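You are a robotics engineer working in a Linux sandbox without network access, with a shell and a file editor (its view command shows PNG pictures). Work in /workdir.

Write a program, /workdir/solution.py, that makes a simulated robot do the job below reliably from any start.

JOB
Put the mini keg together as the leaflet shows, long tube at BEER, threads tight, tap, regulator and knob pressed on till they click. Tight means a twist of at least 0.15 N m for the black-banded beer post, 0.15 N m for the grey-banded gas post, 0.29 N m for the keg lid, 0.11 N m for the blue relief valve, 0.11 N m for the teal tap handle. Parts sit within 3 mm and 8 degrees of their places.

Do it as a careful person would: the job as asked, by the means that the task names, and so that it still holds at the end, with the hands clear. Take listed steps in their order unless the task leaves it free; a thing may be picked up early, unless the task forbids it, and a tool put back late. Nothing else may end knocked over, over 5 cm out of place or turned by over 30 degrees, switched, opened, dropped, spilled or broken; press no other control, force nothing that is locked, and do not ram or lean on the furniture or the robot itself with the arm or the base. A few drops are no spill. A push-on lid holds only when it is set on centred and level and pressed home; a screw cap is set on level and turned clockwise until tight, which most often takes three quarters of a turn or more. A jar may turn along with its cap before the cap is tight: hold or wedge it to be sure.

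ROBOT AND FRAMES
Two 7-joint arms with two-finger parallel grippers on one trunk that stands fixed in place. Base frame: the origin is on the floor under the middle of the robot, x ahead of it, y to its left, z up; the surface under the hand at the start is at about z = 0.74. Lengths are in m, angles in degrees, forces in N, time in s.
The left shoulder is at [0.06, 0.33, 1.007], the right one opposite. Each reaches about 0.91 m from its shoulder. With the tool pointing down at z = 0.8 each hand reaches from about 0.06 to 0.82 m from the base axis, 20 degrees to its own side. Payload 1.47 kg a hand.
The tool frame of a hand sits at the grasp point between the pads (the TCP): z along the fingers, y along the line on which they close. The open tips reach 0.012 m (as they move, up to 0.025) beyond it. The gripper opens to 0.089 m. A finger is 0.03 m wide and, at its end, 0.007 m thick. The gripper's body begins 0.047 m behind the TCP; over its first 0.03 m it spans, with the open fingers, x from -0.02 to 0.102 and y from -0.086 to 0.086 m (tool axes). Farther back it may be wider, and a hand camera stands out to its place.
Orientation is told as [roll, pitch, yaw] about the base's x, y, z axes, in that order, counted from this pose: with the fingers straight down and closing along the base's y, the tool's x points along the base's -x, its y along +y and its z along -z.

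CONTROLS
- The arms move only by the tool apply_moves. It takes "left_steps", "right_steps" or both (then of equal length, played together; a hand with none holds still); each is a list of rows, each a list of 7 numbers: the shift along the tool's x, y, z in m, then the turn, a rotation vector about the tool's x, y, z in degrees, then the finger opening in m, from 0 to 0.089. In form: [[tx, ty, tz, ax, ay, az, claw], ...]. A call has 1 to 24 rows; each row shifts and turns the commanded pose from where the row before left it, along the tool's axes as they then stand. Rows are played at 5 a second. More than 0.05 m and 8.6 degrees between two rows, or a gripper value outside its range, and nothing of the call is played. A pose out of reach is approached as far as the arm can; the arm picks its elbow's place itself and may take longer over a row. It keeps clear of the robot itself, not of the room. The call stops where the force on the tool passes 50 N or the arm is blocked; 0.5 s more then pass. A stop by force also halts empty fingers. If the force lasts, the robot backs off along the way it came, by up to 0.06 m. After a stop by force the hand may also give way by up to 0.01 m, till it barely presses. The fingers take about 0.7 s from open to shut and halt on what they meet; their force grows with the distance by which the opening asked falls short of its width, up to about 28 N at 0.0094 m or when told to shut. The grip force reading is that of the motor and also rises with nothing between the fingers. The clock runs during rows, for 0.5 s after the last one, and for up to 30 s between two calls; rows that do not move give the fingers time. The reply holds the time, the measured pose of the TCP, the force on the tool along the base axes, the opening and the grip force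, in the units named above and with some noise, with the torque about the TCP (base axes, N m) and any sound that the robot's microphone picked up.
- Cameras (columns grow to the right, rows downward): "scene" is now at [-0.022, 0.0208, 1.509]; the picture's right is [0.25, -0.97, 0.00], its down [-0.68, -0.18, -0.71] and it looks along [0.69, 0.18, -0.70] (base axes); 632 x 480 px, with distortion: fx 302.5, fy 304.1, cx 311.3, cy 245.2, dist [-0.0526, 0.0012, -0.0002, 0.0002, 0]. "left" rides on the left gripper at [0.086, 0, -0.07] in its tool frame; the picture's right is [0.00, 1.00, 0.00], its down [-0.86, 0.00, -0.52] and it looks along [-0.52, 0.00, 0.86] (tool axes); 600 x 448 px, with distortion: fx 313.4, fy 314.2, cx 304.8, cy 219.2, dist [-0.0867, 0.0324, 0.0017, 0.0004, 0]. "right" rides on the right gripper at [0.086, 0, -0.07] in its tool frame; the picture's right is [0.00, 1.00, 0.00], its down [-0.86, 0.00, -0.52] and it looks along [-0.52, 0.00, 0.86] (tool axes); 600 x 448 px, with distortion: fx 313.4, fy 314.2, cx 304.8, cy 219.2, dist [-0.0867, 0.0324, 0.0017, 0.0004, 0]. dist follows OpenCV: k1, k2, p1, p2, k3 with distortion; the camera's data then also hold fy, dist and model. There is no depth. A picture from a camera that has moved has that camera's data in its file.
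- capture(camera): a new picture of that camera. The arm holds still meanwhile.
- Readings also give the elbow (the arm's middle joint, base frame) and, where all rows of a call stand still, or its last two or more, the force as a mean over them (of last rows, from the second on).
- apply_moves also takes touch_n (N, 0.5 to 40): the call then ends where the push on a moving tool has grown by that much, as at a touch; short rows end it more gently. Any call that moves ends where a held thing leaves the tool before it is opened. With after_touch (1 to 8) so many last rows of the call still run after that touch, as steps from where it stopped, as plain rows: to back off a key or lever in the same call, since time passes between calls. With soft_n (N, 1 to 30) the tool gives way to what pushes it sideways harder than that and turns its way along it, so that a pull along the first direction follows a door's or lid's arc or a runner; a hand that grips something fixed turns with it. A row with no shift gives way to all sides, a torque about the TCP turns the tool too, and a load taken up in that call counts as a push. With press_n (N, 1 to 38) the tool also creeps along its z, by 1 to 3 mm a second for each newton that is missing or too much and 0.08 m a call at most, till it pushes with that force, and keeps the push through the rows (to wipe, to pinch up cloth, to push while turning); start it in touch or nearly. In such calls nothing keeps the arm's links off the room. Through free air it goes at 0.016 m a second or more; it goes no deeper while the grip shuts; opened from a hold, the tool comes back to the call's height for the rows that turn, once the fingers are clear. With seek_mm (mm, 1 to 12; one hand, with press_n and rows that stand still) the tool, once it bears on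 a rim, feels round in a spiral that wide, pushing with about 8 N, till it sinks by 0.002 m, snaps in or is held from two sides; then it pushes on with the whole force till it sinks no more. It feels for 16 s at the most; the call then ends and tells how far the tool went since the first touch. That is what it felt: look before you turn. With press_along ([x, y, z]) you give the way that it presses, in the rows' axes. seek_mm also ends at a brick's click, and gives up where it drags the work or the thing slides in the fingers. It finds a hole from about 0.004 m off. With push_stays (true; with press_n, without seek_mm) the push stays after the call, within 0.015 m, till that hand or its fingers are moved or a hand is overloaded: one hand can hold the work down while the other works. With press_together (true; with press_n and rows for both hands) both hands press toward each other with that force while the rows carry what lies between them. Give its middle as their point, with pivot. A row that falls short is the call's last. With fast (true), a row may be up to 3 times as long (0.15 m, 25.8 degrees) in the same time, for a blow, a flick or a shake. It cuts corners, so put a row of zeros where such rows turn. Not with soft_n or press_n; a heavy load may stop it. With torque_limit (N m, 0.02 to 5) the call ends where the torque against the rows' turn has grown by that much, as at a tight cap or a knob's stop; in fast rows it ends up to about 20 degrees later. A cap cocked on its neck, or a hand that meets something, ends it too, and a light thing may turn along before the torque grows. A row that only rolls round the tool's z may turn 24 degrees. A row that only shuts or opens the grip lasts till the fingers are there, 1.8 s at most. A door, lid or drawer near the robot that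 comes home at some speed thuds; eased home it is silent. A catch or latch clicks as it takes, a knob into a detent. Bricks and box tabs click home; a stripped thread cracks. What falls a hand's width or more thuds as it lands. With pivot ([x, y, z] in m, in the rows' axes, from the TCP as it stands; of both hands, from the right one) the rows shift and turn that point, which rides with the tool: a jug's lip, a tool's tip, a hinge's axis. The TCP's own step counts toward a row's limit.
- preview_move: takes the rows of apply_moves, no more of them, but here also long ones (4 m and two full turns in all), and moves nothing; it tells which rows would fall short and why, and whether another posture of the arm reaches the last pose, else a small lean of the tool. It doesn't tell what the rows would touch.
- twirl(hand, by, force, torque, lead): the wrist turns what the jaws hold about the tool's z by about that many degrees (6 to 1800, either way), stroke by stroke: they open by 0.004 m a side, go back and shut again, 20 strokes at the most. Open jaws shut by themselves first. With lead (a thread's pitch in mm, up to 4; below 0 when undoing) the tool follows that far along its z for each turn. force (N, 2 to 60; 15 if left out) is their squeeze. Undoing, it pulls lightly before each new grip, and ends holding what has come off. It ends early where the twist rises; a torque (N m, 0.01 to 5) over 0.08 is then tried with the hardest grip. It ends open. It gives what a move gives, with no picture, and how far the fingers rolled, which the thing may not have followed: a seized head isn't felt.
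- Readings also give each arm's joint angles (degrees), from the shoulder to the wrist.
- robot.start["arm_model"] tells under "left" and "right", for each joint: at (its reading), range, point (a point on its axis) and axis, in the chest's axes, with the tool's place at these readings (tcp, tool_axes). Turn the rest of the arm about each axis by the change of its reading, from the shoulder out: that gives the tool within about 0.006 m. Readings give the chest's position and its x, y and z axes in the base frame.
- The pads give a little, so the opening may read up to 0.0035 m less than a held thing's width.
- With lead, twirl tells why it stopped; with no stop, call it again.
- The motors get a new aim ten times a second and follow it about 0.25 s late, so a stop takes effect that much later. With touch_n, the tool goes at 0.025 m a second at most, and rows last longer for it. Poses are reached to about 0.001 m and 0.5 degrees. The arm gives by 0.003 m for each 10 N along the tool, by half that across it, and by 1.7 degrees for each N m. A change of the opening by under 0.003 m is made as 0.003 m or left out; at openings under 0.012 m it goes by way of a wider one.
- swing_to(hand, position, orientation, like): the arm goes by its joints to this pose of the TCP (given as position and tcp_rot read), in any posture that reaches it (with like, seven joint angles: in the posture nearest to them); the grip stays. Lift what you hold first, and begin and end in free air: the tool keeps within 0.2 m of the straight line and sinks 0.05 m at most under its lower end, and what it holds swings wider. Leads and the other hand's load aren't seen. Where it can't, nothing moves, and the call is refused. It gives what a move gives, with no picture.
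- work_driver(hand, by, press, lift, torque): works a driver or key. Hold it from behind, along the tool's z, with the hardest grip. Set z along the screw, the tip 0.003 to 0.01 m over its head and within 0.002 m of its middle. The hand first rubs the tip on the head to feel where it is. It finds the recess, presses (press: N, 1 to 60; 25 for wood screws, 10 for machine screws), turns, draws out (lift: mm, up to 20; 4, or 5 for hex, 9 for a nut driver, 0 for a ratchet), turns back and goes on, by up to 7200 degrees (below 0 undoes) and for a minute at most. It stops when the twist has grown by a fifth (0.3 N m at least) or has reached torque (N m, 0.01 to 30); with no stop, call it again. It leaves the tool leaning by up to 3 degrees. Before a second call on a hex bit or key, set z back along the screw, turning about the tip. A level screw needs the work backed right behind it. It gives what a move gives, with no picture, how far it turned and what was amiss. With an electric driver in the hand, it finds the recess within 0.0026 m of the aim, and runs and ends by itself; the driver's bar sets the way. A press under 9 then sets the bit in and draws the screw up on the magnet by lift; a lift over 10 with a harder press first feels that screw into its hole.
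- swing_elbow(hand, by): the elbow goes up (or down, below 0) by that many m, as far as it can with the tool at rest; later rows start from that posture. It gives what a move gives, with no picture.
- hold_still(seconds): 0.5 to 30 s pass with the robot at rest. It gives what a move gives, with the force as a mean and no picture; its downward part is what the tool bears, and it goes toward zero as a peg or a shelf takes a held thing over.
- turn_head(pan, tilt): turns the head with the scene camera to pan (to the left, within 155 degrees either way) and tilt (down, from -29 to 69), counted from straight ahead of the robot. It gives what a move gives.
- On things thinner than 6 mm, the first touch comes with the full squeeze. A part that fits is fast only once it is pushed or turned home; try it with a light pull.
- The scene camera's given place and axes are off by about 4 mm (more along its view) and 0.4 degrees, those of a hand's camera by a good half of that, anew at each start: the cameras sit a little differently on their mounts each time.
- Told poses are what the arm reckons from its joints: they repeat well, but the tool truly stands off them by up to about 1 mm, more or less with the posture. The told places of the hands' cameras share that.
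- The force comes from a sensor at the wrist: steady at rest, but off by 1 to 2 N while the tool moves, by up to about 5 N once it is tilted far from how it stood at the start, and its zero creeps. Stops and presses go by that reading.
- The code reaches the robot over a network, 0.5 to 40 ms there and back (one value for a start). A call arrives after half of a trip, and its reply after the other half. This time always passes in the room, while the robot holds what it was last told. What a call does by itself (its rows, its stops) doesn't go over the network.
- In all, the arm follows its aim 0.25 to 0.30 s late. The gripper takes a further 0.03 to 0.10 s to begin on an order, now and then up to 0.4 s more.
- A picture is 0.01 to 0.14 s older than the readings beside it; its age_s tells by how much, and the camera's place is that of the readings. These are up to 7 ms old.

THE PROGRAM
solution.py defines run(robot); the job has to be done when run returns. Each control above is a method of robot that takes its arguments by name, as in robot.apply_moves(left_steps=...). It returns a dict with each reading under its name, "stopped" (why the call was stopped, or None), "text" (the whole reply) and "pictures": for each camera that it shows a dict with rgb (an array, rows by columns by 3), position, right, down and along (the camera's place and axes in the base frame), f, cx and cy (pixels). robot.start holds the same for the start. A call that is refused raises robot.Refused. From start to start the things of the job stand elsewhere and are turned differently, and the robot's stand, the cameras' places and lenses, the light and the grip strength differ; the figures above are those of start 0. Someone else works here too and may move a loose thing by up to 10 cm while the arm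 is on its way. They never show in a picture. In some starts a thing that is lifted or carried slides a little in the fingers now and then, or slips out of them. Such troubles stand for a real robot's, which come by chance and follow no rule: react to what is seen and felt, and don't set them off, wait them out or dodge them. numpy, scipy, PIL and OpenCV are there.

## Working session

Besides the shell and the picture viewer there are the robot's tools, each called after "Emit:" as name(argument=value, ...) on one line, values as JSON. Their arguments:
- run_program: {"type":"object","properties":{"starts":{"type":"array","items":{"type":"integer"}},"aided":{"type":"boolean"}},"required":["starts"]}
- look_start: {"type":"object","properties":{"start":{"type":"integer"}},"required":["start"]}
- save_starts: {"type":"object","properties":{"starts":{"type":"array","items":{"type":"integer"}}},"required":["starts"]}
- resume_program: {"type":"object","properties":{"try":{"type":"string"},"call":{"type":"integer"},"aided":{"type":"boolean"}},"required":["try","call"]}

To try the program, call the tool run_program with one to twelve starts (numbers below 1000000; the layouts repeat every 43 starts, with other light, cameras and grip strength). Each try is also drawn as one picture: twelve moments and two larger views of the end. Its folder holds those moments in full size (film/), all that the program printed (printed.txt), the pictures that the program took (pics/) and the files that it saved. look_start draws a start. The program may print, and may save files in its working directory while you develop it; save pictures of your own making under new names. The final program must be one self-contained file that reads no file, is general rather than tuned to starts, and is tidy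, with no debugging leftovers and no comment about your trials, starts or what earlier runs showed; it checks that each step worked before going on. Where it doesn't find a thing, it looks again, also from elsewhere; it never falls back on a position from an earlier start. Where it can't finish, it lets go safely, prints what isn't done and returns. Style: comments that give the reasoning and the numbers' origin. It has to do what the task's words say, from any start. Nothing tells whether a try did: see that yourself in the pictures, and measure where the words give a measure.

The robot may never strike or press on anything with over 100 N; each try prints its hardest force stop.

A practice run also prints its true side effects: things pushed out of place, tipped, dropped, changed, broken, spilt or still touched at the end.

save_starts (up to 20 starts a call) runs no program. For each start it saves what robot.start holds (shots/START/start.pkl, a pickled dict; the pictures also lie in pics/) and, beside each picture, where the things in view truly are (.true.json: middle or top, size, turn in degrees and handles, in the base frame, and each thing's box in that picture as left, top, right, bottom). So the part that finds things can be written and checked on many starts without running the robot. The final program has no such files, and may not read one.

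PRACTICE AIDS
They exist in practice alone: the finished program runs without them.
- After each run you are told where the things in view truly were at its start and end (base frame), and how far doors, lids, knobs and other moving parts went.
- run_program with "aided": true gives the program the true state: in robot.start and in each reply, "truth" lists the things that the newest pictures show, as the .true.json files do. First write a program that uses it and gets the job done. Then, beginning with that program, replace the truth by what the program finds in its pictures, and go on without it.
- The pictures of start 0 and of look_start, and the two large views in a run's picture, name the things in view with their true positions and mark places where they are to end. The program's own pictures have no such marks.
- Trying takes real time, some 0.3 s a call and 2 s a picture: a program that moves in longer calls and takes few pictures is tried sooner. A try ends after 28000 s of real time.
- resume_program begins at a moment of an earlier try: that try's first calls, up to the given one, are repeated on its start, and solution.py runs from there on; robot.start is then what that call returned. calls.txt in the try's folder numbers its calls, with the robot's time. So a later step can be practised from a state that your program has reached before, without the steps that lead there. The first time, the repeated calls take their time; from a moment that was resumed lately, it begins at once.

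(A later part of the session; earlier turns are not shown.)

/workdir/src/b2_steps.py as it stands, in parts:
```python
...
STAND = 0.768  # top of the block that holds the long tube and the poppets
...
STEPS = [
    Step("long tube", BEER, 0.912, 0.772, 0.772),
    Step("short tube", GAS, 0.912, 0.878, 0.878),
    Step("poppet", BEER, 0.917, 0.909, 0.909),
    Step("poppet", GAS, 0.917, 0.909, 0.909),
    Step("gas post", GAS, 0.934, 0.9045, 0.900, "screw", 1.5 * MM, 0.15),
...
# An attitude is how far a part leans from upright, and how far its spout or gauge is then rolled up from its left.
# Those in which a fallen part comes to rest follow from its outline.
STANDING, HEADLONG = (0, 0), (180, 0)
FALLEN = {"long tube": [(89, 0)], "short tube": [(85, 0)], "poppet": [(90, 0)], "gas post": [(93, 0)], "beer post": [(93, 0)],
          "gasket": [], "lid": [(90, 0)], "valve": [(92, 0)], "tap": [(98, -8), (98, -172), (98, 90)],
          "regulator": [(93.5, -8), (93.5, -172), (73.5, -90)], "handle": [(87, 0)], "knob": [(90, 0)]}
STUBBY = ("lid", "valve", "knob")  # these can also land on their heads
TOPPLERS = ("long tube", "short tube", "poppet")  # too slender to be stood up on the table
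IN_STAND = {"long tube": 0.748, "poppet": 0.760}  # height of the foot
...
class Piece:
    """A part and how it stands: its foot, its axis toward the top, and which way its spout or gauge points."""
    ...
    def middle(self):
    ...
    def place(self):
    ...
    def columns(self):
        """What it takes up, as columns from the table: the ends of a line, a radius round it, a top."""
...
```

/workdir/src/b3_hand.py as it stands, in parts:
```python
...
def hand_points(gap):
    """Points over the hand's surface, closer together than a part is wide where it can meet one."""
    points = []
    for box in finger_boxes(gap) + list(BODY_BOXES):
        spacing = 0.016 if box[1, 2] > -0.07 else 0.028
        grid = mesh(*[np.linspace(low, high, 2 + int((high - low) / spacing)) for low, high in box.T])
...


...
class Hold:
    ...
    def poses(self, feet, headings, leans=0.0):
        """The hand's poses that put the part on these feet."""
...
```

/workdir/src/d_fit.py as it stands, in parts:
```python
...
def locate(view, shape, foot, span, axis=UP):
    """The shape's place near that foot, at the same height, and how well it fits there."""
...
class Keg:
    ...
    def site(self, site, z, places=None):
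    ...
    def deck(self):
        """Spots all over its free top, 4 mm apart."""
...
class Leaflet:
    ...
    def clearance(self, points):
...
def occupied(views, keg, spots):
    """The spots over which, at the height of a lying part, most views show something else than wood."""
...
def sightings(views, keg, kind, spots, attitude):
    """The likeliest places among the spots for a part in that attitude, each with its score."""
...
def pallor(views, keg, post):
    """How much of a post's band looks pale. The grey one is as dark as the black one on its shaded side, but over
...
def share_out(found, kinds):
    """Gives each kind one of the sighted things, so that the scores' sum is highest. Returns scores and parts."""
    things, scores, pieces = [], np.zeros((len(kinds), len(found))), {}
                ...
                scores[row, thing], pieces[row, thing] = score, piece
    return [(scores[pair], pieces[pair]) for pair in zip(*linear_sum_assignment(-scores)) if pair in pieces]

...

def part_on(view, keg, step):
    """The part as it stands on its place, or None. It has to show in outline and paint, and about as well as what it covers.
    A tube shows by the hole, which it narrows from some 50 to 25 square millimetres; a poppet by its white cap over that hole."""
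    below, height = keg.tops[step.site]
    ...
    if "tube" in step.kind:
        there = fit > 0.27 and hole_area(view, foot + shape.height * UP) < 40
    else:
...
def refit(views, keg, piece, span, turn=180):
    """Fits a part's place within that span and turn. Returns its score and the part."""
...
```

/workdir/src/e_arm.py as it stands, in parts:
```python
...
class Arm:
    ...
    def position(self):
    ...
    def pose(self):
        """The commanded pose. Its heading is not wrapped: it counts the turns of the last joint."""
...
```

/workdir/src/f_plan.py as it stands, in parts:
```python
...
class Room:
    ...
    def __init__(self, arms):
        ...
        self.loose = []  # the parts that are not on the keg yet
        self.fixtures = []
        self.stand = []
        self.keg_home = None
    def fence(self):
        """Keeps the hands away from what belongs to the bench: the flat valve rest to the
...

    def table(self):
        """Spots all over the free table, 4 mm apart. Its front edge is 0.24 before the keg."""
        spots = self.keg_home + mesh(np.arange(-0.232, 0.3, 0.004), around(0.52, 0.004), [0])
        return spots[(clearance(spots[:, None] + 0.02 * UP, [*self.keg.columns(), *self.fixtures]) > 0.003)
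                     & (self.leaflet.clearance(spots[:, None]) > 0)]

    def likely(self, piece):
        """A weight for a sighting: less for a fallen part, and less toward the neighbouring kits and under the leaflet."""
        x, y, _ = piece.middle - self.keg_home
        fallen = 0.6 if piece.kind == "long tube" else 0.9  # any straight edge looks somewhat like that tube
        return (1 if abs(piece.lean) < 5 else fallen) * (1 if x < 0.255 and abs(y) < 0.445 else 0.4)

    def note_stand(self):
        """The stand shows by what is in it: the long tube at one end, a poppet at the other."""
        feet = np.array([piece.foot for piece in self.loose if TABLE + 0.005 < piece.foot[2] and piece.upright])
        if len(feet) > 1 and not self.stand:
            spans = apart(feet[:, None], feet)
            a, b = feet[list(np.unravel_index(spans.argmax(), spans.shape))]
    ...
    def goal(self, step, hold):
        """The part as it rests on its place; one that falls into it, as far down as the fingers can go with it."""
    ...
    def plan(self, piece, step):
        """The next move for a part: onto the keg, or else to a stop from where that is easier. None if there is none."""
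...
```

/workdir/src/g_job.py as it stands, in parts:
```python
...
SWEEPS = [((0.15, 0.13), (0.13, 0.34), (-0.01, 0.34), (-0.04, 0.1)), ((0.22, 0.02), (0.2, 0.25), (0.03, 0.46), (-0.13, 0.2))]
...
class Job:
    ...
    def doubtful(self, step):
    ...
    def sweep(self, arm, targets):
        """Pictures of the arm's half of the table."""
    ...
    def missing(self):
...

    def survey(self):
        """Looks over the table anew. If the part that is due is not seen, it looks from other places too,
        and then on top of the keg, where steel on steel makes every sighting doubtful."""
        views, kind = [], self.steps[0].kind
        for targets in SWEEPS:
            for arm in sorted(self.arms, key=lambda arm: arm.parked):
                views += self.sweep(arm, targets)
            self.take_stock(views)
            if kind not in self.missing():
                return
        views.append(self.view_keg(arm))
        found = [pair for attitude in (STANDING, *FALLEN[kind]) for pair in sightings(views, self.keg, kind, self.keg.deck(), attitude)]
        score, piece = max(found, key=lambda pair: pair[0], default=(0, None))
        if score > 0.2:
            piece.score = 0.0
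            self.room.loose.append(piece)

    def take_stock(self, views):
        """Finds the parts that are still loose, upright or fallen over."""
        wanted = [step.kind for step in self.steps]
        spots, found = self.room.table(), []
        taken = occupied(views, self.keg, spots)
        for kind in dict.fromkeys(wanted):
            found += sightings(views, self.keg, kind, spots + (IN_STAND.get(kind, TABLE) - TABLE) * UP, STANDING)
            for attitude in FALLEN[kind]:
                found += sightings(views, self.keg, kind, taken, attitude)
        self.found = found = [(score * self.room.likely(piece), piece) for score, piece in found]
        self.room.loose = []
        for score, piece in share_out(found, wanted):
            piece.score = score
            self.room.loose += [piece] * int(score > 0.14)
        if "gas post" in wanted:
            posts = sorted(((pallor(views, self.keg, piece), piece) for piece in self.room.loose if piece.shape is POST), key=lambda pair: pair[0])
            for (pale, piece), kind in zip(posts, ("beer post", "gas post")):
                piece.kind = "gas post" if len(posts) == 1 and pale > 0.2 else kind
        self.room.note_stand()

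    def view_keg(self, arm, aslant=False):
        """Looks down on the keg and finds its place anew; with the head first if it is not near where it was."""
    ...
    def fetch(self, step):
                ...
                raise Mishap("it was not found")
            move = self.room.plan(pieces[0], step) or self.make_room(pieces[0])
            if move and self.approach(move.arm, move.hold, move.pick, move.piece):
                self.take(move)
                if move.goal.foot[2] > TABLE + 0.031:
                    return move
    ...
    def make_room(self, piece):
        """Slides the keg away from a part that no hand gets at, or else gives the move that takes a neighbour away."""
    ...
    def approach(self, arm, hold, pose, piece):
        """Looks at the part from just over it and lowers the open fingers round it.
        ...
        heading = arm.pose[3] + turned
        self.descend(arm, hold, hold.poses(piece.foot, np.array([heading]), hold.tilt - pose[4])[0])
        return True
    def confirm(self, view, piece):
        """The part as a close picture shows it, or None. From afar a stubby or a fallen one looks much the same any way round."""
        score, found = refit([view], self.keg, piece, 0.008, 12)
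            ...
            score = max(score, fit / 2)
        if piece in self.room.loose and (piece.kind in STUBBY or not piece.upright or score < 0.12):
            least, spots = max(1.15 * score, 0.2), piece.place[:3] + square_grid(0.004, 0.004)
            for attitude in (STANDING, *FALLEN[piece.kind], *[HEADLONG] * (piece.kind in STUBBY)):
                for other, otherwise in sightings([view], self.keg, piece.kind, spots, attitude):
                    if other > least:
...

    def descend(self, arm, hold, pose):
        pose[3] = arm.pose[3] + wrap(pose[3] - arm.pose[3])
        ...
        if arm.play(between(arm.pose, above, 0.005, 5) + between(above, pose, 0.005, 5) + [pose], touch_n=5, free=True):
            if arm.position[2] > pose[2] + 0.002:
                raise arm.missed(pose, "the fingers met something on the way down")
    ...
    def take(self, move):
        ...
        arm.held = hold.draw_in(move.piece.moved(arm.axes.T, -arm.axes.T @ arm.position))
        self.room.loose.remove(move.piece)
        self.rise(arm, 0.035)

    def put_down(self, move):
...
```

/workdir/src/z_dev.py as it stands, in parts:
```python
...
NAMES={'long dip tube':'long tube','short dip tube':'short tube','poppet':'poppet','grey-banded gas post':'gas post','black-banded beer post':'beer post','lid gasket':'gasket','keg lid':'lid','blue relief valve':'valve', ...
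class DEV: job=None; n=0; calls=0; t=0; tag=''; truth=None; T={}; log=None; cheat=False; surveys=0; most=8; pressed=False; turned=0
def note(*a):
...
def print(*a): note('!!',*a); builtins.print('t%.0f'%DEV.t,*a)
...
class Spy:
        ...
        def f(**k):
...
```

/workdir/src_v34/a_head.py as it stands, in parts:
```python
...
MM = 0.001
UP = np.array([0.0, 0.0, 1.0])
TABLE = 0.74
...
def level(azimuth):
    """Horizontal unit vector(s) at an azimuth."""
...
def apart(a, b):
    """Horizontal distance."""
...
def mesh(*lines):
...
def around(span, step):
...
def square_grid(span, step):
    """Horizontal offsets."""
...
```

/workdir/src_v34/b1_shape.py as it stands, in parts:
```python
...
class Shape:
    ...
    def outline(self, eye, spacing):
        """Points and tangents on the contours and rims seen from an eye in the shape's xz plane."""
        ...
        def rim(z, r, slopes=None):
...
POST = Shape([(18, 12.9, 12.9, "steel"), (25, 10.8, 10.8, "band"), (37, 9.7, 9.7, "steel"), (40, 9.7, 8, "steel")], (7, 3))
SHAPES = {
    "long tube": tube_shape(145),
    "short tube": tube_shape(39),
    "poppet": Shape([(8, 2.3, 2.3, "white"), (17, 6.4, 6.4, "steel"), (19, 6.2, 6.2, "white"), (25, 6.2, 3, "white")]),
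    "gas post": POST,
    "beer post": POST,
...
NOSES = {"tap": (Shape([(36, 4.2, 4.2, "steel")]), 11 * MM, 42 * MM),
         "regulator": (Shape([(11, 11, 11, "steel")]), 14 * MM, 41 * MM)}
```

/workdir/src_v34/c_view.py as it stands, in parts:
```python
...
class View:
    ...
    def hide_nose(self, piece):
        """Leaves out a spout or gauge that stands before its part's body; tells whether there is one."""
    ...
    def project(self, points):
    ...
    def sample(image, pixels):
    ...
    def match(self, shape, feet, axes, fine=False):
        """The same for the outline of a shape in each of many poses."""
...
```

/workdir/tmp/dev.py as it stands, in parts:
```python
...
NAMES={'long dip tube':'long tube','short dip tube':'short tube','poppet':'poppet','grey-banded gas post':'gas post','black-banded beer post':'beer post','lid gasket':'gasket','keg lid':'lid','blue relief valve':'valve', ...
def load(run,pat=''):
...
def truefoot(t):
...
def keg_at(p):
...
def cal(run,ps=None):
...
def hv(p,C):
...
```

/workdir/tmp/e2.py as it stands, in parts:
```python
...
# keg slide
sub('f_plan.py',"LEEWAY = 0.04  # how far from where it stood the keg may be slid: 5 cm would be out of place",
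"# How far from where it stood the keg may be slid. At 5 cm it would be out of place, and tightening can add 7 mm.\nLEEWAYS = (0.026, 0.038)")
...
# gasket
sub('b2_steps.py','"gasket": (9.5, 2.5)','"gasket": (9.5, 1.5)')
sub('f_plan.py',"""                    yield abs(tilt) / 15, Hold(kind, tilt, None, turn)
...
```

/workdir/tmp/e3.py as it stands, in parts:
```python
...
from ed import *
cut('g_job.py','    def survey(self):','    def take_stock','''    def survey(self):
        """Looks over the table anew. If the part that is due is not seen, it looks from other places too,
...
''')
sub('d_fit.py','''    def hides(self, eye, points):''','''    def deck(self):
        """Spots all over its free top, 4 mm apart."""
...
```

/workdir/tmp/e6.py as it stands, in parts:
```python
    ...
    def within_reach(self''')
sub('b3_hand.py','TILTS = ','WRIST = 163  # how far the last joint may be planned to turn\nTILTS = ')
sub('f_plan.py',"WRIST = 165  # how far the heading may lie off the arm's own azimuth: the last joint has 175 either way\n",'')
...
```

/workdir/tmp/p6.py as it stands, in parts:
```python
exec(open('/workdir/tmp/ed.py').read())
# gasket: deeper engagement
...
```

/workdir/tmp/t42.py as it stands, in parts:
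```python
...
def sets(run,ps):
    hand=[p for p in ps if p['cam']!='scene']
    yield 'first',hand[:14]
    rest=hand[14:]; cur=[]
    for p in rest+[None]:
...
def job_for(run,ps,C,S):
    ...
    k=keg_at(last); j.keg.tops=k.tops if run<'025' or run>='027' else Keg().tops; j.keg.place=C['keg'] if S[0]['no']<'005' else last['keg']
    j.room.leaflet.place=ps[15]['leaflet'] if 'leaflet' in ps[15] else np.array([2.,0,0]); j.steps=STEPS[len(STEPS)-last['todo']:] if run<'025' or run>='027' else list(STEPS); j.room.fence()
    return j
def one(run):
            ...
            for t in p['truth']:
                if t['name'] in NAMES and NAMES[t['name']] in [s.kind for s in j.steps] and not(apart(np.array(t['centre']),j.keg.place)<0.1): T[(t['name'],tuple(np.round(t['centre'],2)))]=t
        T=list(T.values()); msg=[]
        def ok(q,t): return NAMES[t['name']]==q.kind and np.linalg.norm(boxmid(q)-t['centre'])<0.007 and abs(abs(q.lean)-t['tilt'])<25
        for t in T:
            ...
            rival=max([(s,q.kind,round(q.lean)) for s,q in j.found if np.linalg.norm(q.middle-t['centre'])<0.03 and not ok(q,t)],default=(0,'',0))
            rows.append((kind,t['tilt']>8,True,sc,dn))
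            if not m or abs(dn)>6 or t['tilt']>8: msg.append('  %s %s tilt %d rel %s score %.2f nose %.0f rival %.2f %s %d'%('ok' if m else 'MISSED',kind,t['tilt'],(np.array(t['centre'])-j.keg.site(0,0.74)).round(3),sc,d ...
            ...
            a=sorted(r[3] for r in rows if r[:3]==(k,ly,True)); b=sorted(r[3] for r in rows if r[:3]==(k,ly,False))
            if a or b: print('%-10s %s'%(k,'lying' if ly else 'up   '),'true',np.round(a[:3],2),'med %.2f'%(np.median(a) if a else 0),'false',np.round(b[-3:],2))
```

View /workdir/tmp/a.png

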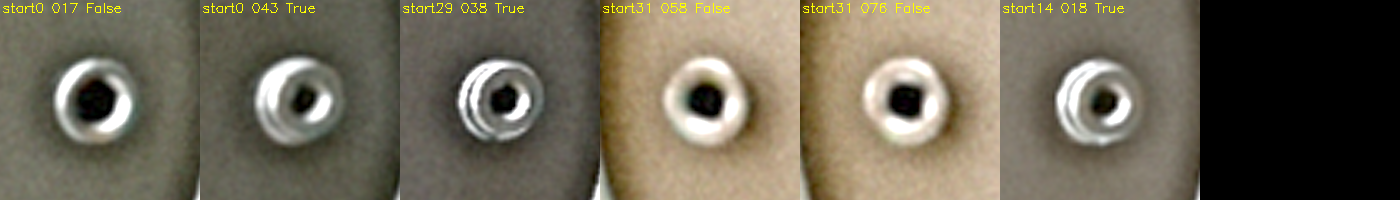

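```bash
cd /workdir; cat > tmp/t72.py <<'EOF'
exec(open('/workdir/tmp/dev.py').read())
import os
D=[]
def hole_area(view, top):
    disc = square_grid(0.007, 0.5 * MM); r=apart(disc, np.zeros(3)); disc=disc[r<0.0065]
    view.light_disc=(view.sample(view.light, view.project(top + disc)[None])[0],r[r<0.0065]); return 0
if not os.path.exists('tmp/holes.pkl'):
  for run in sum([runs(a) for a in sys.argv[1:]],[]):
    ps=load(run); C=cal(run,ps)
    for p in ps:
        if not re.match('view_keg (long|short) tube',p['tag']) or not p['truth'] or p['held']: continue
        v=hv(p,C); keg=keg_at(p)
        nxt=[q for q in ps if q['no']>p['no']]
        if nxt: keg.place=nxt[0]['keg'].copy()
        step=STEPS[len(STEPS)-p['todo']]
        there=any(NAMES.get(t['name'])==step.kind and apart(np.array(t['centre']),keg.site(step.site,0))<0.006 and t['tilt']<10 for t in p['truth'])
        part_on(v,keg,step); D.append((run,p['no'],there,*v.light_disc))
  pickle.dump(D,open('tmp/holes.pkl','wb'))
D=pickle.load(open('tmp/holes.pkl','rb'))
def show(name,f):
    a=np.sort([f(d[3],d[4]) for d in D if d[2]]); b=np.sort([f(d[3],d[4]) for d in D if not d[2]])
    print(name,len(a),len(b),a[[0,len(a)//2]].round(2),a[-4:].round(2),'|',b[:4].round(2),b[[len(b)//2,-1]].round(2))
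show('old',lambda l,r:np.clip((np.percentile(l,80)-l-0.7)/0.4,0,1).sum()*.25)
for sh in(0.3,0.4,0.5,0.6):
    for pc in (60,80):
        show('log %.1f %d'%(sh,pc),lambda l,r:(l<np.percentile(l,3)*(1-sh)+sh*np.percentile(l,pc)).sum()*.25)
for lo,hi in((2.7,3.7),(3,4),(2.5,3.5)):
    show('ring',lambda l,r:(l[(r>lo*MM)&(r<hi*MM)].mean()-l[r<0.0015].mean())/(np.median(l[r>0.005])-l[r<0.0015].mean()))
EOF
python3 tmp/t72.py '035_*' '034_*' '033_*' '030_*' '029_*' '028_*'
```

```text
old 71 33 [15.42 23.79] [37.75 39.74 43.77 47.09] | [21.   40.17 43.91 45.72] [54.94 65.69]
log 0.3 60 71 33 [ 9. 13.] [17.25 17.25 17.75 18.5 ] | [ 9.5 22.  24.5 24.5] [32.25 39.75]
log 0.3 80 71 33 [ 9.25 14.25] [18.5  18.5  19.25 20.5 ] | [11.75 22.5  25.5  25.75] [33.5 42. ]
log 0.4 60 71 33 [10.75 15.5 ] [19.5  19.75 20.   21.  ] | [12.5  25.75 27.75 28.5 ] [36.75 44.  ]
log 0.4 80 71 33 [11.5 17. ] [21.5  21.5  22.5  23.75] | [15.25 27.   29.25 29.5 ] [38.25 46.75]
log 0.5 60 71 33 [12.75 18.5 ] [21.75 22.25 23.25 23.75] | [15.75 29.   31.25 32.25] [40.5 47.5]
log 0.5 80 71 33 [14.25 20.5 ] [24.5 25.  26.  26.5] | [24.75 30.75 33.5  33.75] [43. 52.]
log 0.6 60 71 33 [15.25 21.5 ] [24.25 24.75 25.75 26.  ] | [24.25 33.25 36.25 36.75] [45.25 51.5 ]
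log 0.6 80 71 33 [16.75 24.  ] [30.   30.75 31.25 32.  ] | [34.   38.75 39.   41.  ] [47.5  58.75]
ring 71 33 [0.64 0.84] [0.99 1.   1.01 1.05] | [0.33 0.39 0.4  0.4 ] [0.48 1.14]
ring 71 33 [0.7 0.9] [1.04 1.04 1.06 1.08] | [0.38 0.43 0.44 0.46] [0.53 1.16]
ring 71 33 [0.54 0.74] [0.89 0.9  0.92 0.97] | [0.24 0.28 0.29 0.29] [0.39 1.07]
```

```bash
cd /workdir; cat >> tmp/t72.py <<'EOF'
print()
for lo,hi in((2.7,3.7),(2.5,3.5),(2.6,3.2)):
  f=lambda l,r:(l[(r>lo*MM)&(r<hi*MM)].mean()-l[r<0.0015].mean())/(np.median(l[r>0.005])-l[r<0.0015].mean())
  print(sorted([(round(float(f(d[3],d[4])),2),d[0][:3]+d[0][9:],d[1]) for d in D if not d[2]])[-4:], np.sort([f(d[3],d[4]) for d in D if d[2]])[:6].round(2))
EOF
python3 tmp/t72.py | tail -3
```

```text
[(0.56, '03531', '037'), (0.58, '03531', '076'), (0.65, '03530', '017'), (1.14, '0309', '031')] [0.64 0.67 0.67 0.68 0.7  0.71]
[(0.47, '03525', '017'), (0.48, '03531', '076'), (0.55, '03530', '017'), (1.07, '0309', '031')] [0.54 0.55 0.57 0.59 0.6  0.61]
[(0.46, '03525', '017'), (0.48, '03531', '076'), (0.54, '03530', '017'), (1.05, '0309', '031')] [0.53 0.55 0.56 0.58 0.59 0.61]
```

```bash
cd /workdir; cat tmp/ed.py; python3 - <<'EOF'
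import json,glob
for f in sorted(glob.glob('/workdir/shots/[5-8]/pics/*scene.true.json'))[:2]:
    T=json.load(open(f)); T=T if isinstance(T,list) else T.get('things',T)
    for t in T:
        if 'stand' in t['name'] or 'rest' in t['name']: print(t)
EOF
```

```text
def sub(f,a,b,cnt=1):
    f='/workdir/src/'+f; s=open(f).read(); assert a in s,(f,a); open(f,'w').write(s.replace(a,b,cnt))
def cut(f,a,b,new):
    """replace from the start of a up to the start of b"""
    f='/workdir/src/'+f; s=open(f).read(); i=s.index(a); j=s.index(b,i+1) if b else len(s); open(f,'w').write(s[:i]+new+s[j:])
{'name': 'valve rest', 'centre': [0.52, -0.32, 0.745], 'size': [0.04, 0.04, 0.01], 'yaw': -90.0, 'tilt': 0, 'foot_top_z': [0.74, 0.75], 'box': [399, 240, 416, 253]}
{'name': 'tube stand', 'centre': [0.542, 0.235, 0.754], 'size': [0.19, 0.06, 0.028], 'yaw': -87.0, 'tilt': 0, 'foot_top_z': [0.74, 0.768], 'box': [216, 235, 279, 255]}
{'name': 'valve rest', 'centre': [0.52, -0.27, 0.745], 'size': [0.04, 0.04, 0.01], 'yaw': -90.0, 'tilt': 0, 'foot_top_z': [0.74, 0.75], 'box': [399, 252, 414, 264]}
```

```bash
cd /workdir; cp -r src src_v35; cat > tmp/e1.py <<'EOF'
exec(open('/workdir/tmp/ed.py').read())
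cut('d_fit.py','def hole_area','def part_on','''def hole_area(view, top):
    """How many square millimetres within 6.5 mm of that point are more like the darkest there than like the steel."""
    disc = square_grid(0.007, 0.5 * MM)
    light = view.sample(view.light, view.project(top + disc[apart(disc, np.zeros(3)) < 0.0065])[None])[0]
    return (light < np.percentile(light, [3, 60]).mean()).sum() * 0.25


''')
sub('d_fit.py','from some 50 to 25 square','from some 40 to 19 square')
sub('d_fit.py','shape.height * UP) < 40','shape.height * UP) < 27')
sub('b3_hand.py','''"""Points over the hand's surface, closer together than a part is wide where it can meet one."""''','''"""Points over the hand's surface, closer together than what it can meet there is wide: a part, or at the tips the keg's rim."""''')
sub('b3_hand.py','spacing = 0.016 if box[1, 2] > -0.07 else 0.028','spacing = 0.006 if box[0, 2] > 0 else 0.016 if box[1, 2] > -0.07 else 0.028')
sub('b2_steps.py','''# Those in which a fallen part comes to rest follow from its outline.''','''# Those in which a fallen part comes to rest follow from its outline; the long tube can also lean on its stand.''')
cut('b2_steps.py','FALLEN = {','STUBBY =','''FALLEN = {"long tube": [(89, 0), (103, 0), (77, 0)], "short tube": [(85, 0), HEADLONG], "poppet": [(90, 0), HEADLONG],
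          "gas post": [(93, 0)], "beer post": [(93, 0)], "gasket": [], "lid": [(90, 0)], "valve": [(92, 0)],
          "tap": [(98, -8), (98, -172), (98, 90)], "regulator": [(93.5, -8), (93.5, -172), (73.5, -90)],
          "handle": [(87, 0)], "knob": [(90, 0)]}
''')
sub('b2_steps.py','# these can also land on their heads','# these look much the same on their heads')
sub('f_plan.py','''        self.fixtures = []
''','''        self.doubts = []  # sightings of parts that could then not be fetched
        self.fixtures = []
''')
cut('f_plan.py','    def table(self):','    def note_stand','''    def table(self):
        """Spots all over the free table and the stand, 4 mm apart. The table's front edge is 0.24 before the keg."""
        spots = self.keg_home + mesh(np.arange(-0.232, 0.3, 0.004), around(0.52, 0.004), [0])
        spots = spots[(clearance(spots[:, None] + 0.02 * UP, [*self.keg.columns(), *self.fixtures]) > 0.003)
                      & (self.leaflet.clearance(spots[:, None]) > 0)]
        return np.vstack([spots, spots[clearance(spots[:, None], self.stand) < 0] + (STAND - TABLE) * UP])

    def likely(self, piece):
        """A weight for a sighting: less for a fallen part, and less toward the neighbouring kits and under the leaflet."""
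        x, y, _ = piece.middle - self.keg_home
        fallen = 0.6 if piece.kind == "long tube" else 0.9  # any straight edge looks somewhat like that tube
        return (1 if abs(piece.lean) < 5 else fallen) * (1 if x < 0.255 and abs(y) < 0.445 else 0.55)

    def doubted(self, piece):
        return any(other.kind == piece.kind and apart(other.middle, piece.middle) < 0.01 + piece.shape.height / 2 for other in self.doubts)

''')
cut('g_job.py','    def survey(self):','    def view_keg','''    def survey(self):
        """Looks over the table anew. If the part that is due is not seen, or only where it was sought in vain, it
        looks from other places too, and then on top of the keg, where steel on steel makes every sighting doubtful."""
        views, kind, room = [], self.steps[0].kind, self.room
        for targets in SWEEPS:
            for arm in sorted(self.arms, key=lambda arm: arm.parked):
                views += self.sweep(arm, targets)
            self.take_stock(views)
            doubted = [piece for piece in room.loose if piece.kind == kind and room.doubted(piece)]
            if kind not in self.missing() and not doubted:
                return
        views.append(self.view_keg(arm))
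        found = [pair for attitude in (STANDING, *FALLEN[kind]) for pair in sightings(views, self.keg, kind, self.keg.deck(), attitude)]
        score, piece = max(found, key=lambda pair: pair[0], default=(0, None))
        if score > 0.2 and (kind in self.missing() or not room.doubted(piece)):
            piece.score = 0.0
            room.loose = [other for other in room.loose if kind in self.missing() or other is not doubted[0]] + [piece]

    def take_stock(self, views):
        """Finds the parts that are still loose, upright or fallen over."""
        wanted = [step.kind for step in self.steps]
        spots, found = self.room.table(), []
        taken = occupied(views, self.keg, spots)
        for kind in dict.fromkeys(wanted):
            found += sightings(views, self.keg, kind, spots * [1, 1, 0] + IN_STAND[kind] * UP if kind in IN_STAND else spots, STANDING)
            for attitude in FALLEN[kind]:
                found += sightings(views, self.keg, kind, taken, attitude)
        for score, piece in found:
            piece.score = score * self.room.likely(piece)
        self.found = [(piece.score, piece) for _, piece in found]
        self.room.loose = share_out([(piece.score / (1 + self.room.doubted(piece)), piece) for _, piece in found if piece.score > 0.14], wanted)
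        if "gas post" in wanted:
            posts = sorted(((pallor(views, self.keg, piece), piece) for piece in self.room.loose if piece.shape is POST), key=lambda pair: pair[0])
            for (pale, piece), kind in zip(posts, ("beer post", "gas post")):
                piece.kind = "gas post" if len(posts) == 1 and pale > 0.2 else kind
        self.room.note_stand()

''')
sub('d_fit.py',"so that the scores' sum is highest. Returns scores and parts.","so that the scores' sum is highest.")
sub('d_fit.py',"return [(scores[pair], pieces[pair]) for pair","return [pieces[pair] for pair")
cut('g_job.py','            move = self.room.plan(pieces[0], step) or','                if move.goal.foot[2] >','''            self.room.doubts.append(pieces[0])  # until it is in the hand
            move = self.room.plan(pieces[0], step) or self.make_room(pieces[0])
            if move and self.approach(move.arm, move.hold, move.pick, move.piece):
                self.take(move)
''')
sub('g_job.py','''        self.room.loose.remove(move.piece)
''','''        self.room.loose.remove(move.piece)
        self.room.doubts = [piece for piece in self.room.doubts if piece is not move.piece]
''')
sub('g_job.py',"self.descend(arm, hold, hold.poses(piece.foot, np.array([heading]), hold.tilt - pose[4])[0])","""# The fingers may come to rest on a rim or a neighbour and still reach a lying part's middle.
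        self.descend(arm, hold, hold.poses(piece.foot, np.array([heading]), hold.tilt - pose[4])[0], 0.005 if piece.lying else 0.002)""")
sub('g_job.py',"def descend(self, arm, hold, pose):","def descend(self, arm, hold, pose, short=0.002):")
sub('g_job.py',"if arm.position[2] > pose[2] + 0.002:","if arm.position[2] > pose[2] + short:")
EOF
python3 tmp/e1.py; python3 - <<'EOF'
import re
s=open('/workdir/tmp/t42.py').read()
s=s.replace("j.room.fence()\n","j.room.fence(); j.room.stand=last.get('stand',[])\n")
s=s.replace("and not(apart(np.array(t['centre']),j.keg.place)<0.1)","and not(apart(np.array(t['centre']),j.keg.place)<0.1)")
s=s.replace("and abs(abs(q.lean)-t['tilt'])<25","and (abs(abs(q.lean)-t['tilt'])<10 or t['tilt']>30 and q.kind in STUBBY+('gasket',))")
s=s.replace("    yield 'first',hand[:14]","    if not os.environ.get('NOFIRST'): yield 'first',hand[:14]")
open('/workdir/tmp/t42.py','w').write(s)
EOF
NOFIRST=1 timeout 570 python3 tmp/t42.py 035_start19 035_start31 035_start27 035_start29 035_start0  035_start30 2>&1 | cut -c1-150
```

```text
035_start19 018 21s
  ok short tube tilt 85 rel [0.152 0.154 0.005] score 0.28 nose 0 rival 0.00  0
035_start19 028 27s
  ok long tube tilt 89 rel [0.108 0.246 0.033] score 0.41 nose 0 rival 0.60 poppet 0
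  ok short tube tilt 85 rel [0.152 0.154 0.005] score 0.28 nose 0 rival 0.00  0
  ghost long tube lean 0 rel [0.108 0.239 0.081] 0.21
  ghost poppet lean 180 rel [-0.04  -0.502  0.013] 0.18
035_start19 037 28s
  ok long tube tilt 89 rel [0.108 0.246 0.033] score 0.41 nose 0 rival 0.63 poppet 0
  ok short tube tilt 85 rel [0.152 0.154 0.005] score 0.29 nose 0 rival 0.00  0
  ghost long tube lean 0 rel [0.11  0.24  0.081] 0.22
  ghost poppet lean 180 rel [-0.04  -0.502  0.013] 0.18
035_start19 049 19s
  MISSED short tube tilt 85 rel [0.208 0.089 0.005] score 0.00 nose 0 rival 0.00  0
  ghost short tube lean 85 rel [0.101 0.302 0.034] 0.22
  ghost poppet lean 180 rel [-0.041 -0.503  0.013] 0.18
035_start19 058 19s
  MISSED short tube tilt 85 rel [0.208 0.089 0.005] score 0.00 nose 0 rival 0.00  0
  ghost short tube lean 85 rel [0.101 0.302 0.034] 0.23
  ghost lid lean 90 rel [0.101 0.268 0.029] 0.22
035_start19 067 20s
  MISSED short tube tilt 85 rel [0.208 0.089 0.005] score 0.19 nose 0 rival 0.00  0
  ghost short tube lean 85 rel [0.102 0.302 0.034] 0.22
035_start31 018 53s
  ok long tube tilt 90 rel [0.136 0.338 0.032] score 0.35 nose 0 rival 0.29 long tube 89
  ghost poppet lean 180 rel [-0.042 -0.502  0.013] 0.20
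  ghost lid lean 90 rel [ 0.214 -0.442  0.029] 0.20
035_start31 028 56s
  ok long tube tilt 90 rel [0.136 0.338 0.032] score 0.34 nose 0 rival 0.27 long tube 89
  ghost poppet lean 180 rel [-0.041 -0.503  0.013] 0.18
  ghost lid lean 90 rel [ 0.215 -0.444  0.029] 0.19
035_start31 038 60s
  ok long tube tilt 90 rel [0.136 0.338 0.032] score 0.34 nose 0 rival 0.28 long tube 89
  ghost poppet lean 0 rel [-0.038 -0.494  0.032] 0.18
  ghost poppet lean 180 rel [-0.043 -0.502  0.013] 0.19
035_start31 050 37s
  ok short tube tilt 85 rel [0.129 0.311 0.033] score 0.42 nose 0 rival 0.28 lid 90
  ghost poppet lean 180 rel [-0.042 -0.502  0.013] 0.19
  ghost lid lean 90 rel [ 0.214 -0.443  0.029] 0.19
035_start31 059 34s
  ok short tube tilt 85 rel [0.129 0.311 0.033] score 0.41 nose 0 rival 0.28 lid 90
  ghost poppet lean 180 rel [-0.041 -0.503  0.013] 0.21
035_start31 068 35s
  ok short tube tilt 85 rel [0.129 0.312 0.033] score 0.42 nose 0 rival 0.26 lid 90
  ghost poppet lean 180 rel [-0.042 -0.503  0.013] 0.19
  ghost lid lean 90 rel [ 0.214 -0.442  0.029] 0.20
035_start31 079 24s
  ghost lid lean 90 rel [0.131 0.328 0.029] 0.26
  ghost lid lean 90 rel [0.131 0.328 0.029] 0.23
035_start27 018 21s
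  FALSE long tube lean 0 rel [-0.212 -0.177  0.081] 0.19
  ghost poppet lean 180 rel [-0.041 -0.505  0.013] 0.19
035_start27 028 20s
  ghost long tube lean 0 rel [0.108 0.501 0.081] 0.19
  FALSE long tube lean 0 rel [0.101 0.394 0.081] 0.21
  ghost poppet lean 180 rel [-0.041 -0.504  0.013] 0.19
035_start27 038 19s
  ghost long tube lean 0 rel [0.109 0.501 0.081] 0.18
  ghost long tube lean 0 rel [-0.225 -0.168  0.081] 0.19
  ghost long tube lean 0 rel [-0.211 -0.178  0.081] 0.18
  FALSE long tube lean 0 rel [0.102 0.395 0.081] 0.21
  ghost poppet lean 180 rel [-0.041 -0.504  0.013] 0.20
035_start27 050 12s
  ghost poppet lean 180 rel [-0.041 -0.504  0.013] 0.19
035_start27 063 11s
  MISSED poppet tilt 90 rel [0.128 0.162 0.006] score 0.00 nose 0 rival 0.17 poppet 180
  ghost poppet lean 180 rel [-0.041 -0.503  0.013] 0.19
035_start29 018 21s
  MISSED long tube tilt 101 rel [0.053 0.385 0.021] score 0.33 nose 0 rival 0.33 long tube 77
  ghost long tube lean 0 rel [0.095 0.137 0.081] 0.19
  ghost long tube lean 0 rel [0.156 0.153 0.081] 0.18
  ghost long tube lean 89 rel [0.087 0.401 0.006] 0.19
  ghost long tube lean 103 rel [0.014 0.374 0.023] 0.19
  ghost short tube lean 85 rel [0.1   0.406 0.006] 0.30
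035_start29 028 19s
  ok long tube tilt 89 rel [-0.165 -0.202  0.005] score 0.35 nose 0 rival 0.33 long tube 89
  ghost short tube lean 85 rel [-0.206 -0.158  0.006] 0.27
  ghost short tube lean 85 rel [-0.128 -0.24   0.006] 0.22
035_start29 039 19s
  FALSE long tube lean 0 rel [-0.037 -0.441  0.081] 0.17
  ghost long tube lean 0 rel [0.095 0.138 0.081] 0.19
035_start29 049 13s
  ok short tube tilt 85 rel [-0.054  0.292  0.005] score 0.36 nose 0 rival 0.00  0
  ghost poppet lean 180 rel [-0.04  -0.502  0.013] 0.18
035_start29 058 13s
  ok short tube tilt 85 rel [-0.169 -0.162  0.005] score 0.35 nose 0 rival 0.00  0
035_start29 073 10s
  ok poppet tilt 90 rel [0.017 0.109 0.006] score 0.23 nose 0 rival 0.00  0
035_start29 087 11s
  MISSED poppet tilt 90 rel [0.018 0.474 0.006] score 0.11 nose 0 rival 0.10 poppet 180
  FALSE poppet lean 0 rel [ 0.22  -0.434  0.032] 0.19
035_start29 087+ 25s
  MISSED poppet tilt 90 rel [0.018 0.474 0.006] score 0.11 nose 0 rival 0.10 poppet 180
  FALSE poppet lean 180 rel [-0.04  -0.485  0.013] 0.15
  ghost gas post lean 93 rel [ 0.201 -0.443  0.013] 0.19
  ghost beer post lean 93 rel [ 0.201 -0.443  0.013] 0.19
035_start29 105 13s
  MISSED poppet tilt 90 rel [0.018 0.474 0.006] score 0.12 nose 0 rival 0.09 poppet 180
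  FALSE poppet lean 0 rel [ 0.223 -0.434  0.032] 0.18
035_start29 105+ 28s
  MISSED poppet tilt 90 rel [0.018 0.474 0.006] score 0.12 nose 0 rival 0.09 poppet 180
  FALSE poppet lean 180 rel [-0.04  -0.484  0.013] 0.16
  ghost gas post lean 93 rel [ 0.201 -0.442  0.013] 0.18
  ghost beer post lean 93 rel [ 0.201 -0.442  0.013] 0.18
035_start29 123 14s
  MISSED poppet tilt 90 rel [0.018 0.475 0.006] score 0.12 nose 0 rival 0.08 poppet 180
  FALSE poppet lean 0 rel [ 0.223 -0.433  0.032] 0.19
035_start29 123+ 28s
  MISSED poppet tilt 90 rel [0.018 0.475 0.006] score 0.11 nose 0 rival 0.09 poppet 180
  FALSE poppet lean 180 rel [-0.04  -0.484  0.013] 0.16
  ghost gas post lean 93 rel [ 0.201 -0.442  0.013] 0.18
  ghost beer post lean 93 rel [ 0.201 -0.442  0.013] 0.18
035_start0 018 19s
  ok long tube tilt 101 rel [0.118 0.344 0.02 ] score 0.29 nose 0 rival 0.29 long tube 77
  ghost short tube lean 85 rel [0.168 0.364 0.006] 0.25
  ghost poppet lean 180 rel [-0.041 -0.502  0.013] 0.18
035_start0 027 19s
  ok long tube tilt 89 rel [-0.051  0.178  0.005] score 0.29 nose 0 rival 0.21 long tube 89
  ghost short tube lean 85 rel [-0.014  0.216  0.006] 0.32
  ghost poppet lean 180 rel [-0.041 -0.5    0.013] 0.19
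035_start0 044 23s
  FALSE long tube lean 0 rel [-0.037 -0.441  0.081] 0.17
  ghost poppet lean 180 rel [-0.042 -0.502  0.013] 0.19
035_start0 054 15s
  ok short tube tilt 85 rel [0.141 0.124 0.005] score 0.32 nose 0 rival 0.00  0
035_start0 067 15s
  ok poppet tilt 180 rel [0.065 0.115 0.012] score 0.37 nose 0 rival 0.14 poppet 0
035_start0 067+ 31s
  ok poppet tilt 180 rel [0.065 0.115 0.012] score 0.34 nose 0 rival 0.00  0
035_start0 088 15s
  ok poppet tilt 180 rel [0.065 0.115 0.012] score 0.38 nose 0 rival 0.15 poppet 0
  ghost poppet lean 180 rel [-0.042 -0.502  0.013] 0.18
035_start0 098 16s
  ok poppet tilt 180 rel [0.065 0.115 0.012] score 0.37 nose 0 rival 0.12 poppet 0
  ghost poppet lean 180 rel [-0.041 -0.502  0.013] 0.19
035_start0 098+ 28s
  ok poppet tilt 180 rel [0.065 0.115 0.012] score 0.33 nose 0 rival 0.09 poppet 90
035_start0 116 14s
  ok poppet tilt 180 rel [0.065 0.115 0.012] score 0.41 nose 0 rival 0.13 poppet 90
  ghost poppet lean 180 rel [-0.041 -0.501  0.013] 0.18
```

```bash
cd /workdir; cat > tmp/e1.py <<'EOF'
exec(open('/workdir/tmp/ed.py').read())
sub('f_plan.py',"abs(y) < 0.445 else 0.55)","-0.445 < y < 0.485 else 0.4)")
sub('f_plan.py',"""        return any(other.kind == piece.kind and apart(other.middle, piece.middle) < 0.01 + piece.shape.height / 2 for other in self.doubts)
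""",'''        """Whether such a part was sought in vain at about that place and that way round."""
        return any(other.kind == piece.kind and other.axis @ piece.axis > 0.7
                   and apart(other.middle, piece.middle) < 0.01 + piece.shape.height / 2 for other in self.doubts)
''')
EOF
python3 tmp/e1.py; cat > tmp/t73.py <<'EOF'
# all attitudes on upright approach pictures: ratio of the best wrong one to the right one
exec(open('/workdir/tmp/dev.py').read())
from multiprocessing import Pool
def one(run):
    ps=load(run); C=cal(run,ps); rows=[]
    for p in ps:
        if not p['tag'].startswith('approach') or not p['truth']: continue
        ts=[t for t in p['truth'] if t['name'] in NAMES and t['tilt']<5 and t['centre'][2]<0.85]
        if not ts: continue
        pos=np.array(p['read'][p['cam']+'_position'])
        t=min(ts,key=lambda t:np.linalg.norm(np.array(t['centre'])-pos)); kind=NAMES[t['name']]
        if kind in STUBBY+('gasket',) or kind in IN_STAND: continue
        if np.linalg.norm(np.array(t['centre'])-pos)>0.14 or apart(np.array(t['centre']),pos)>0.03: continue
        v=hv(p,C); keg=keg_at(p)
        q0=Piece(kind,truefoot(t)+[0.001,-0.001,0],UP,level(t['yaw']-90.+3) if kind in NOSES else None); s,f=refit([v],keg,q0,0.008,12)
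        if v.hide_nose(f): s=max(s,locate(v,f.shape,q0.foot,0.008)[1]/2)
        t0=time.time()
        o=[max([x for x,_ in sightings([v],keg,kind,q0.place[:3]+square_grid(0.004,0.004),a)],default=0) for a in (HEADLONG,*FALLEN[kind])]
        rows.append((kind,s,o[0],max(o[1:]),time.time()-t0,run,p['no']))
    return rows
if __name__=='__main__':
    cv2.setNumThreads(1)
    with Pool(2) as P: rows=sum(P.map(one,sum([runs(a) for a in sys.argv[1:]],[])),[])
    for k in SHAPES:
        r=np.array([x[1:5] for x in rows if x[0]==k])
        if len(r): print(k,len(r),'score',np.sort(r[:,0])[:3].round(2),'inv/s',np.sort(r[:,1]/r[:,0])[-4:].round(2),'ly/s',np.sort(r[:,2]/r[:,0])[-4:].round(2),'t %.1f'%r[:,3].mean())
EOF
timeout 570 python3 tmp/t73.py '034_*' '033_*' '030_*' '029_*'
```

```text
short tube 23 score [0.27 0.34 0.35] inv/s [0.2  0.21 0.24 0.27] ly/s [0.29 0.31 0.33 0.39] t 0.0
gas post 31 score [0.32 0.32 0.33] inv/s [0.36 0.36 0.36 0.42] ly/s [0.38 0.38 0.38 0.4 ] t 0.0
beer post 30 score [0.18 0.18 0.19] inv/s [0.46 0.58 0.62 0.68] ly/s [0.42 0.44 0.49 0.5 ] t 0.0
tap 25 score [0.19 0.23 0.24] inv/s [0. 0. 0. 0.] ly/s [0.15 0.17 0.17 0.17] t 0.0
regulator 28 score [0.2  0.26 0.26] inv/s [0.43 0.45 0.49 1.03] ly/s [0.34 0.37 0.4  0.41] t 0.1
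handle 20 score [0.35 0.36 0.43] inv/s [0.59 0.59 0.61 0.63] ly/s [0.52 0.55 0.59 0.6 ] t 0.0
```

```bash
cd /workdir; sed -i "s/if kind in STUBBY+('gasket',) or kind in IN_STAND: continue/if kind not in IN_STAND: continue/" tmp/t73.py; timeout 570 python3 tmp/t73.py '034_*' '033_*' '030_*' '029_*' '035_*'
```

```text
long tube 47 score [0. 0. 0.] inv/s [nan nan nan nan] ly/s [nan nan nan nan] t 0.0
poppet 65 score [0.33 0.35 0.36] inv/s [0.9  0.91 0.93 0.95] ly/s [0.9  0.91 0.93 0.95] t 0.0/workdir/tmp/t73.py:26: RuntimeWarning: invalid value encountered in divide
  if len(r): print(k,len(r),'score',np.sort(r[:,0])[:3].round(2),'inv/s',np.sort(r[:,1]/r[:,0])[-4:].round(2),'ly/s',np.sort(r[:,2]/r[:,0])[-4:].round(2),'t %.1f'%r[:,3].mean())
/workdir/tmp/t73.py:26: RuntimeWarning: divide by zero encountered in divide
  if len(r): print(k,len(r),'score',np.sort(r[:,0])[:3].round(2),'inv/s',np.sort(r[:,1]/r[:,0])[-4:].round(2),'ly/s',np.sort(r[:,2]/r[:,0])[-4:].round(2),'t %.1f'%r[:,3].mean())
```

```bash
cd /workdir; cat > tmp/e1.py <<'EOF'
exec(open('/workdir/tmp/ed.py').read())
cut('g_job.py','        if piece in self.room.loose and (piece.kind in STUBBY','                for other, otherwise in','''        if piece in self.room.loose and not (piece.upright and piece.kind in IN_STAND):
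            least, spots = max(1.15 * score, 0.2), piece.place[:3] + square_grid(0.004, 0.004)
            for attitude in {STANDING, *FALLEN[piece.kind], *[HEADLONG] * (piece.kind in STUBBY or piece.shape is POST)}:
''')
sub('g_job.py','From afar a stubby or a fallen one looks much the same any way round.','From afar it can look much the same another way round.')
s=open('/workdir/tmp/t42.py').read()
s=s.replace("rows.append((kind,t['tilt']>8,True,sc,dn))","rows.append((kind,t['tilt']>8,True,sc,dn,max([s for s,q in j.found if q.kind==kind and np.linalg.norm(q.middle-t['centre'])<0.04 and not ok(q,t)],default=0)/(sc+1e-3)))")
s=s.replace("'false',np.round(b[-3:],2))","'false',np.round(b[-3:],2),'rival',np.round(sorted(r[5] for r in rows if r[:3]==(k,ly,True))[-3:],2))")
s=s.replace("    rest=hand[14:]; cur=[]","    if os.environ.get('FIRST'): return\n    rest=hand[14:]; cur=[]")
s=s.replace("j.room.stand=last.get('stand',[])","j.room.stand=ps[15].get('stand',[]) if not os.environ.get('NOSTAND') else []")
open('/workdir/tmp/t42.py','w').write(s)
EOF
python3 tmp/e1.py; FIRST=1 timeout 570 python3 tmp/t42.py '035_*' '034_*' '033_*' 2>&1 | cut -c1-150 | grep -v "first\|ghost"
```

```text
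  ok short tube tilt 85 rel [0.152 0.154 0.005] score 0.24 nose 0 rival 0.00  0
```

```bash
cd /workdir; sed -i 's/surveys=0; most=8/surveys=0; most=5/' src/z_dev.py; sh tmp/build.sh dev False; (FIRST=1 python3 tmp/t42.py '035_*' '034_*' '033_*' > tmp/o42.txt 2>&1 &)
```

```text
2221 solution.py
```

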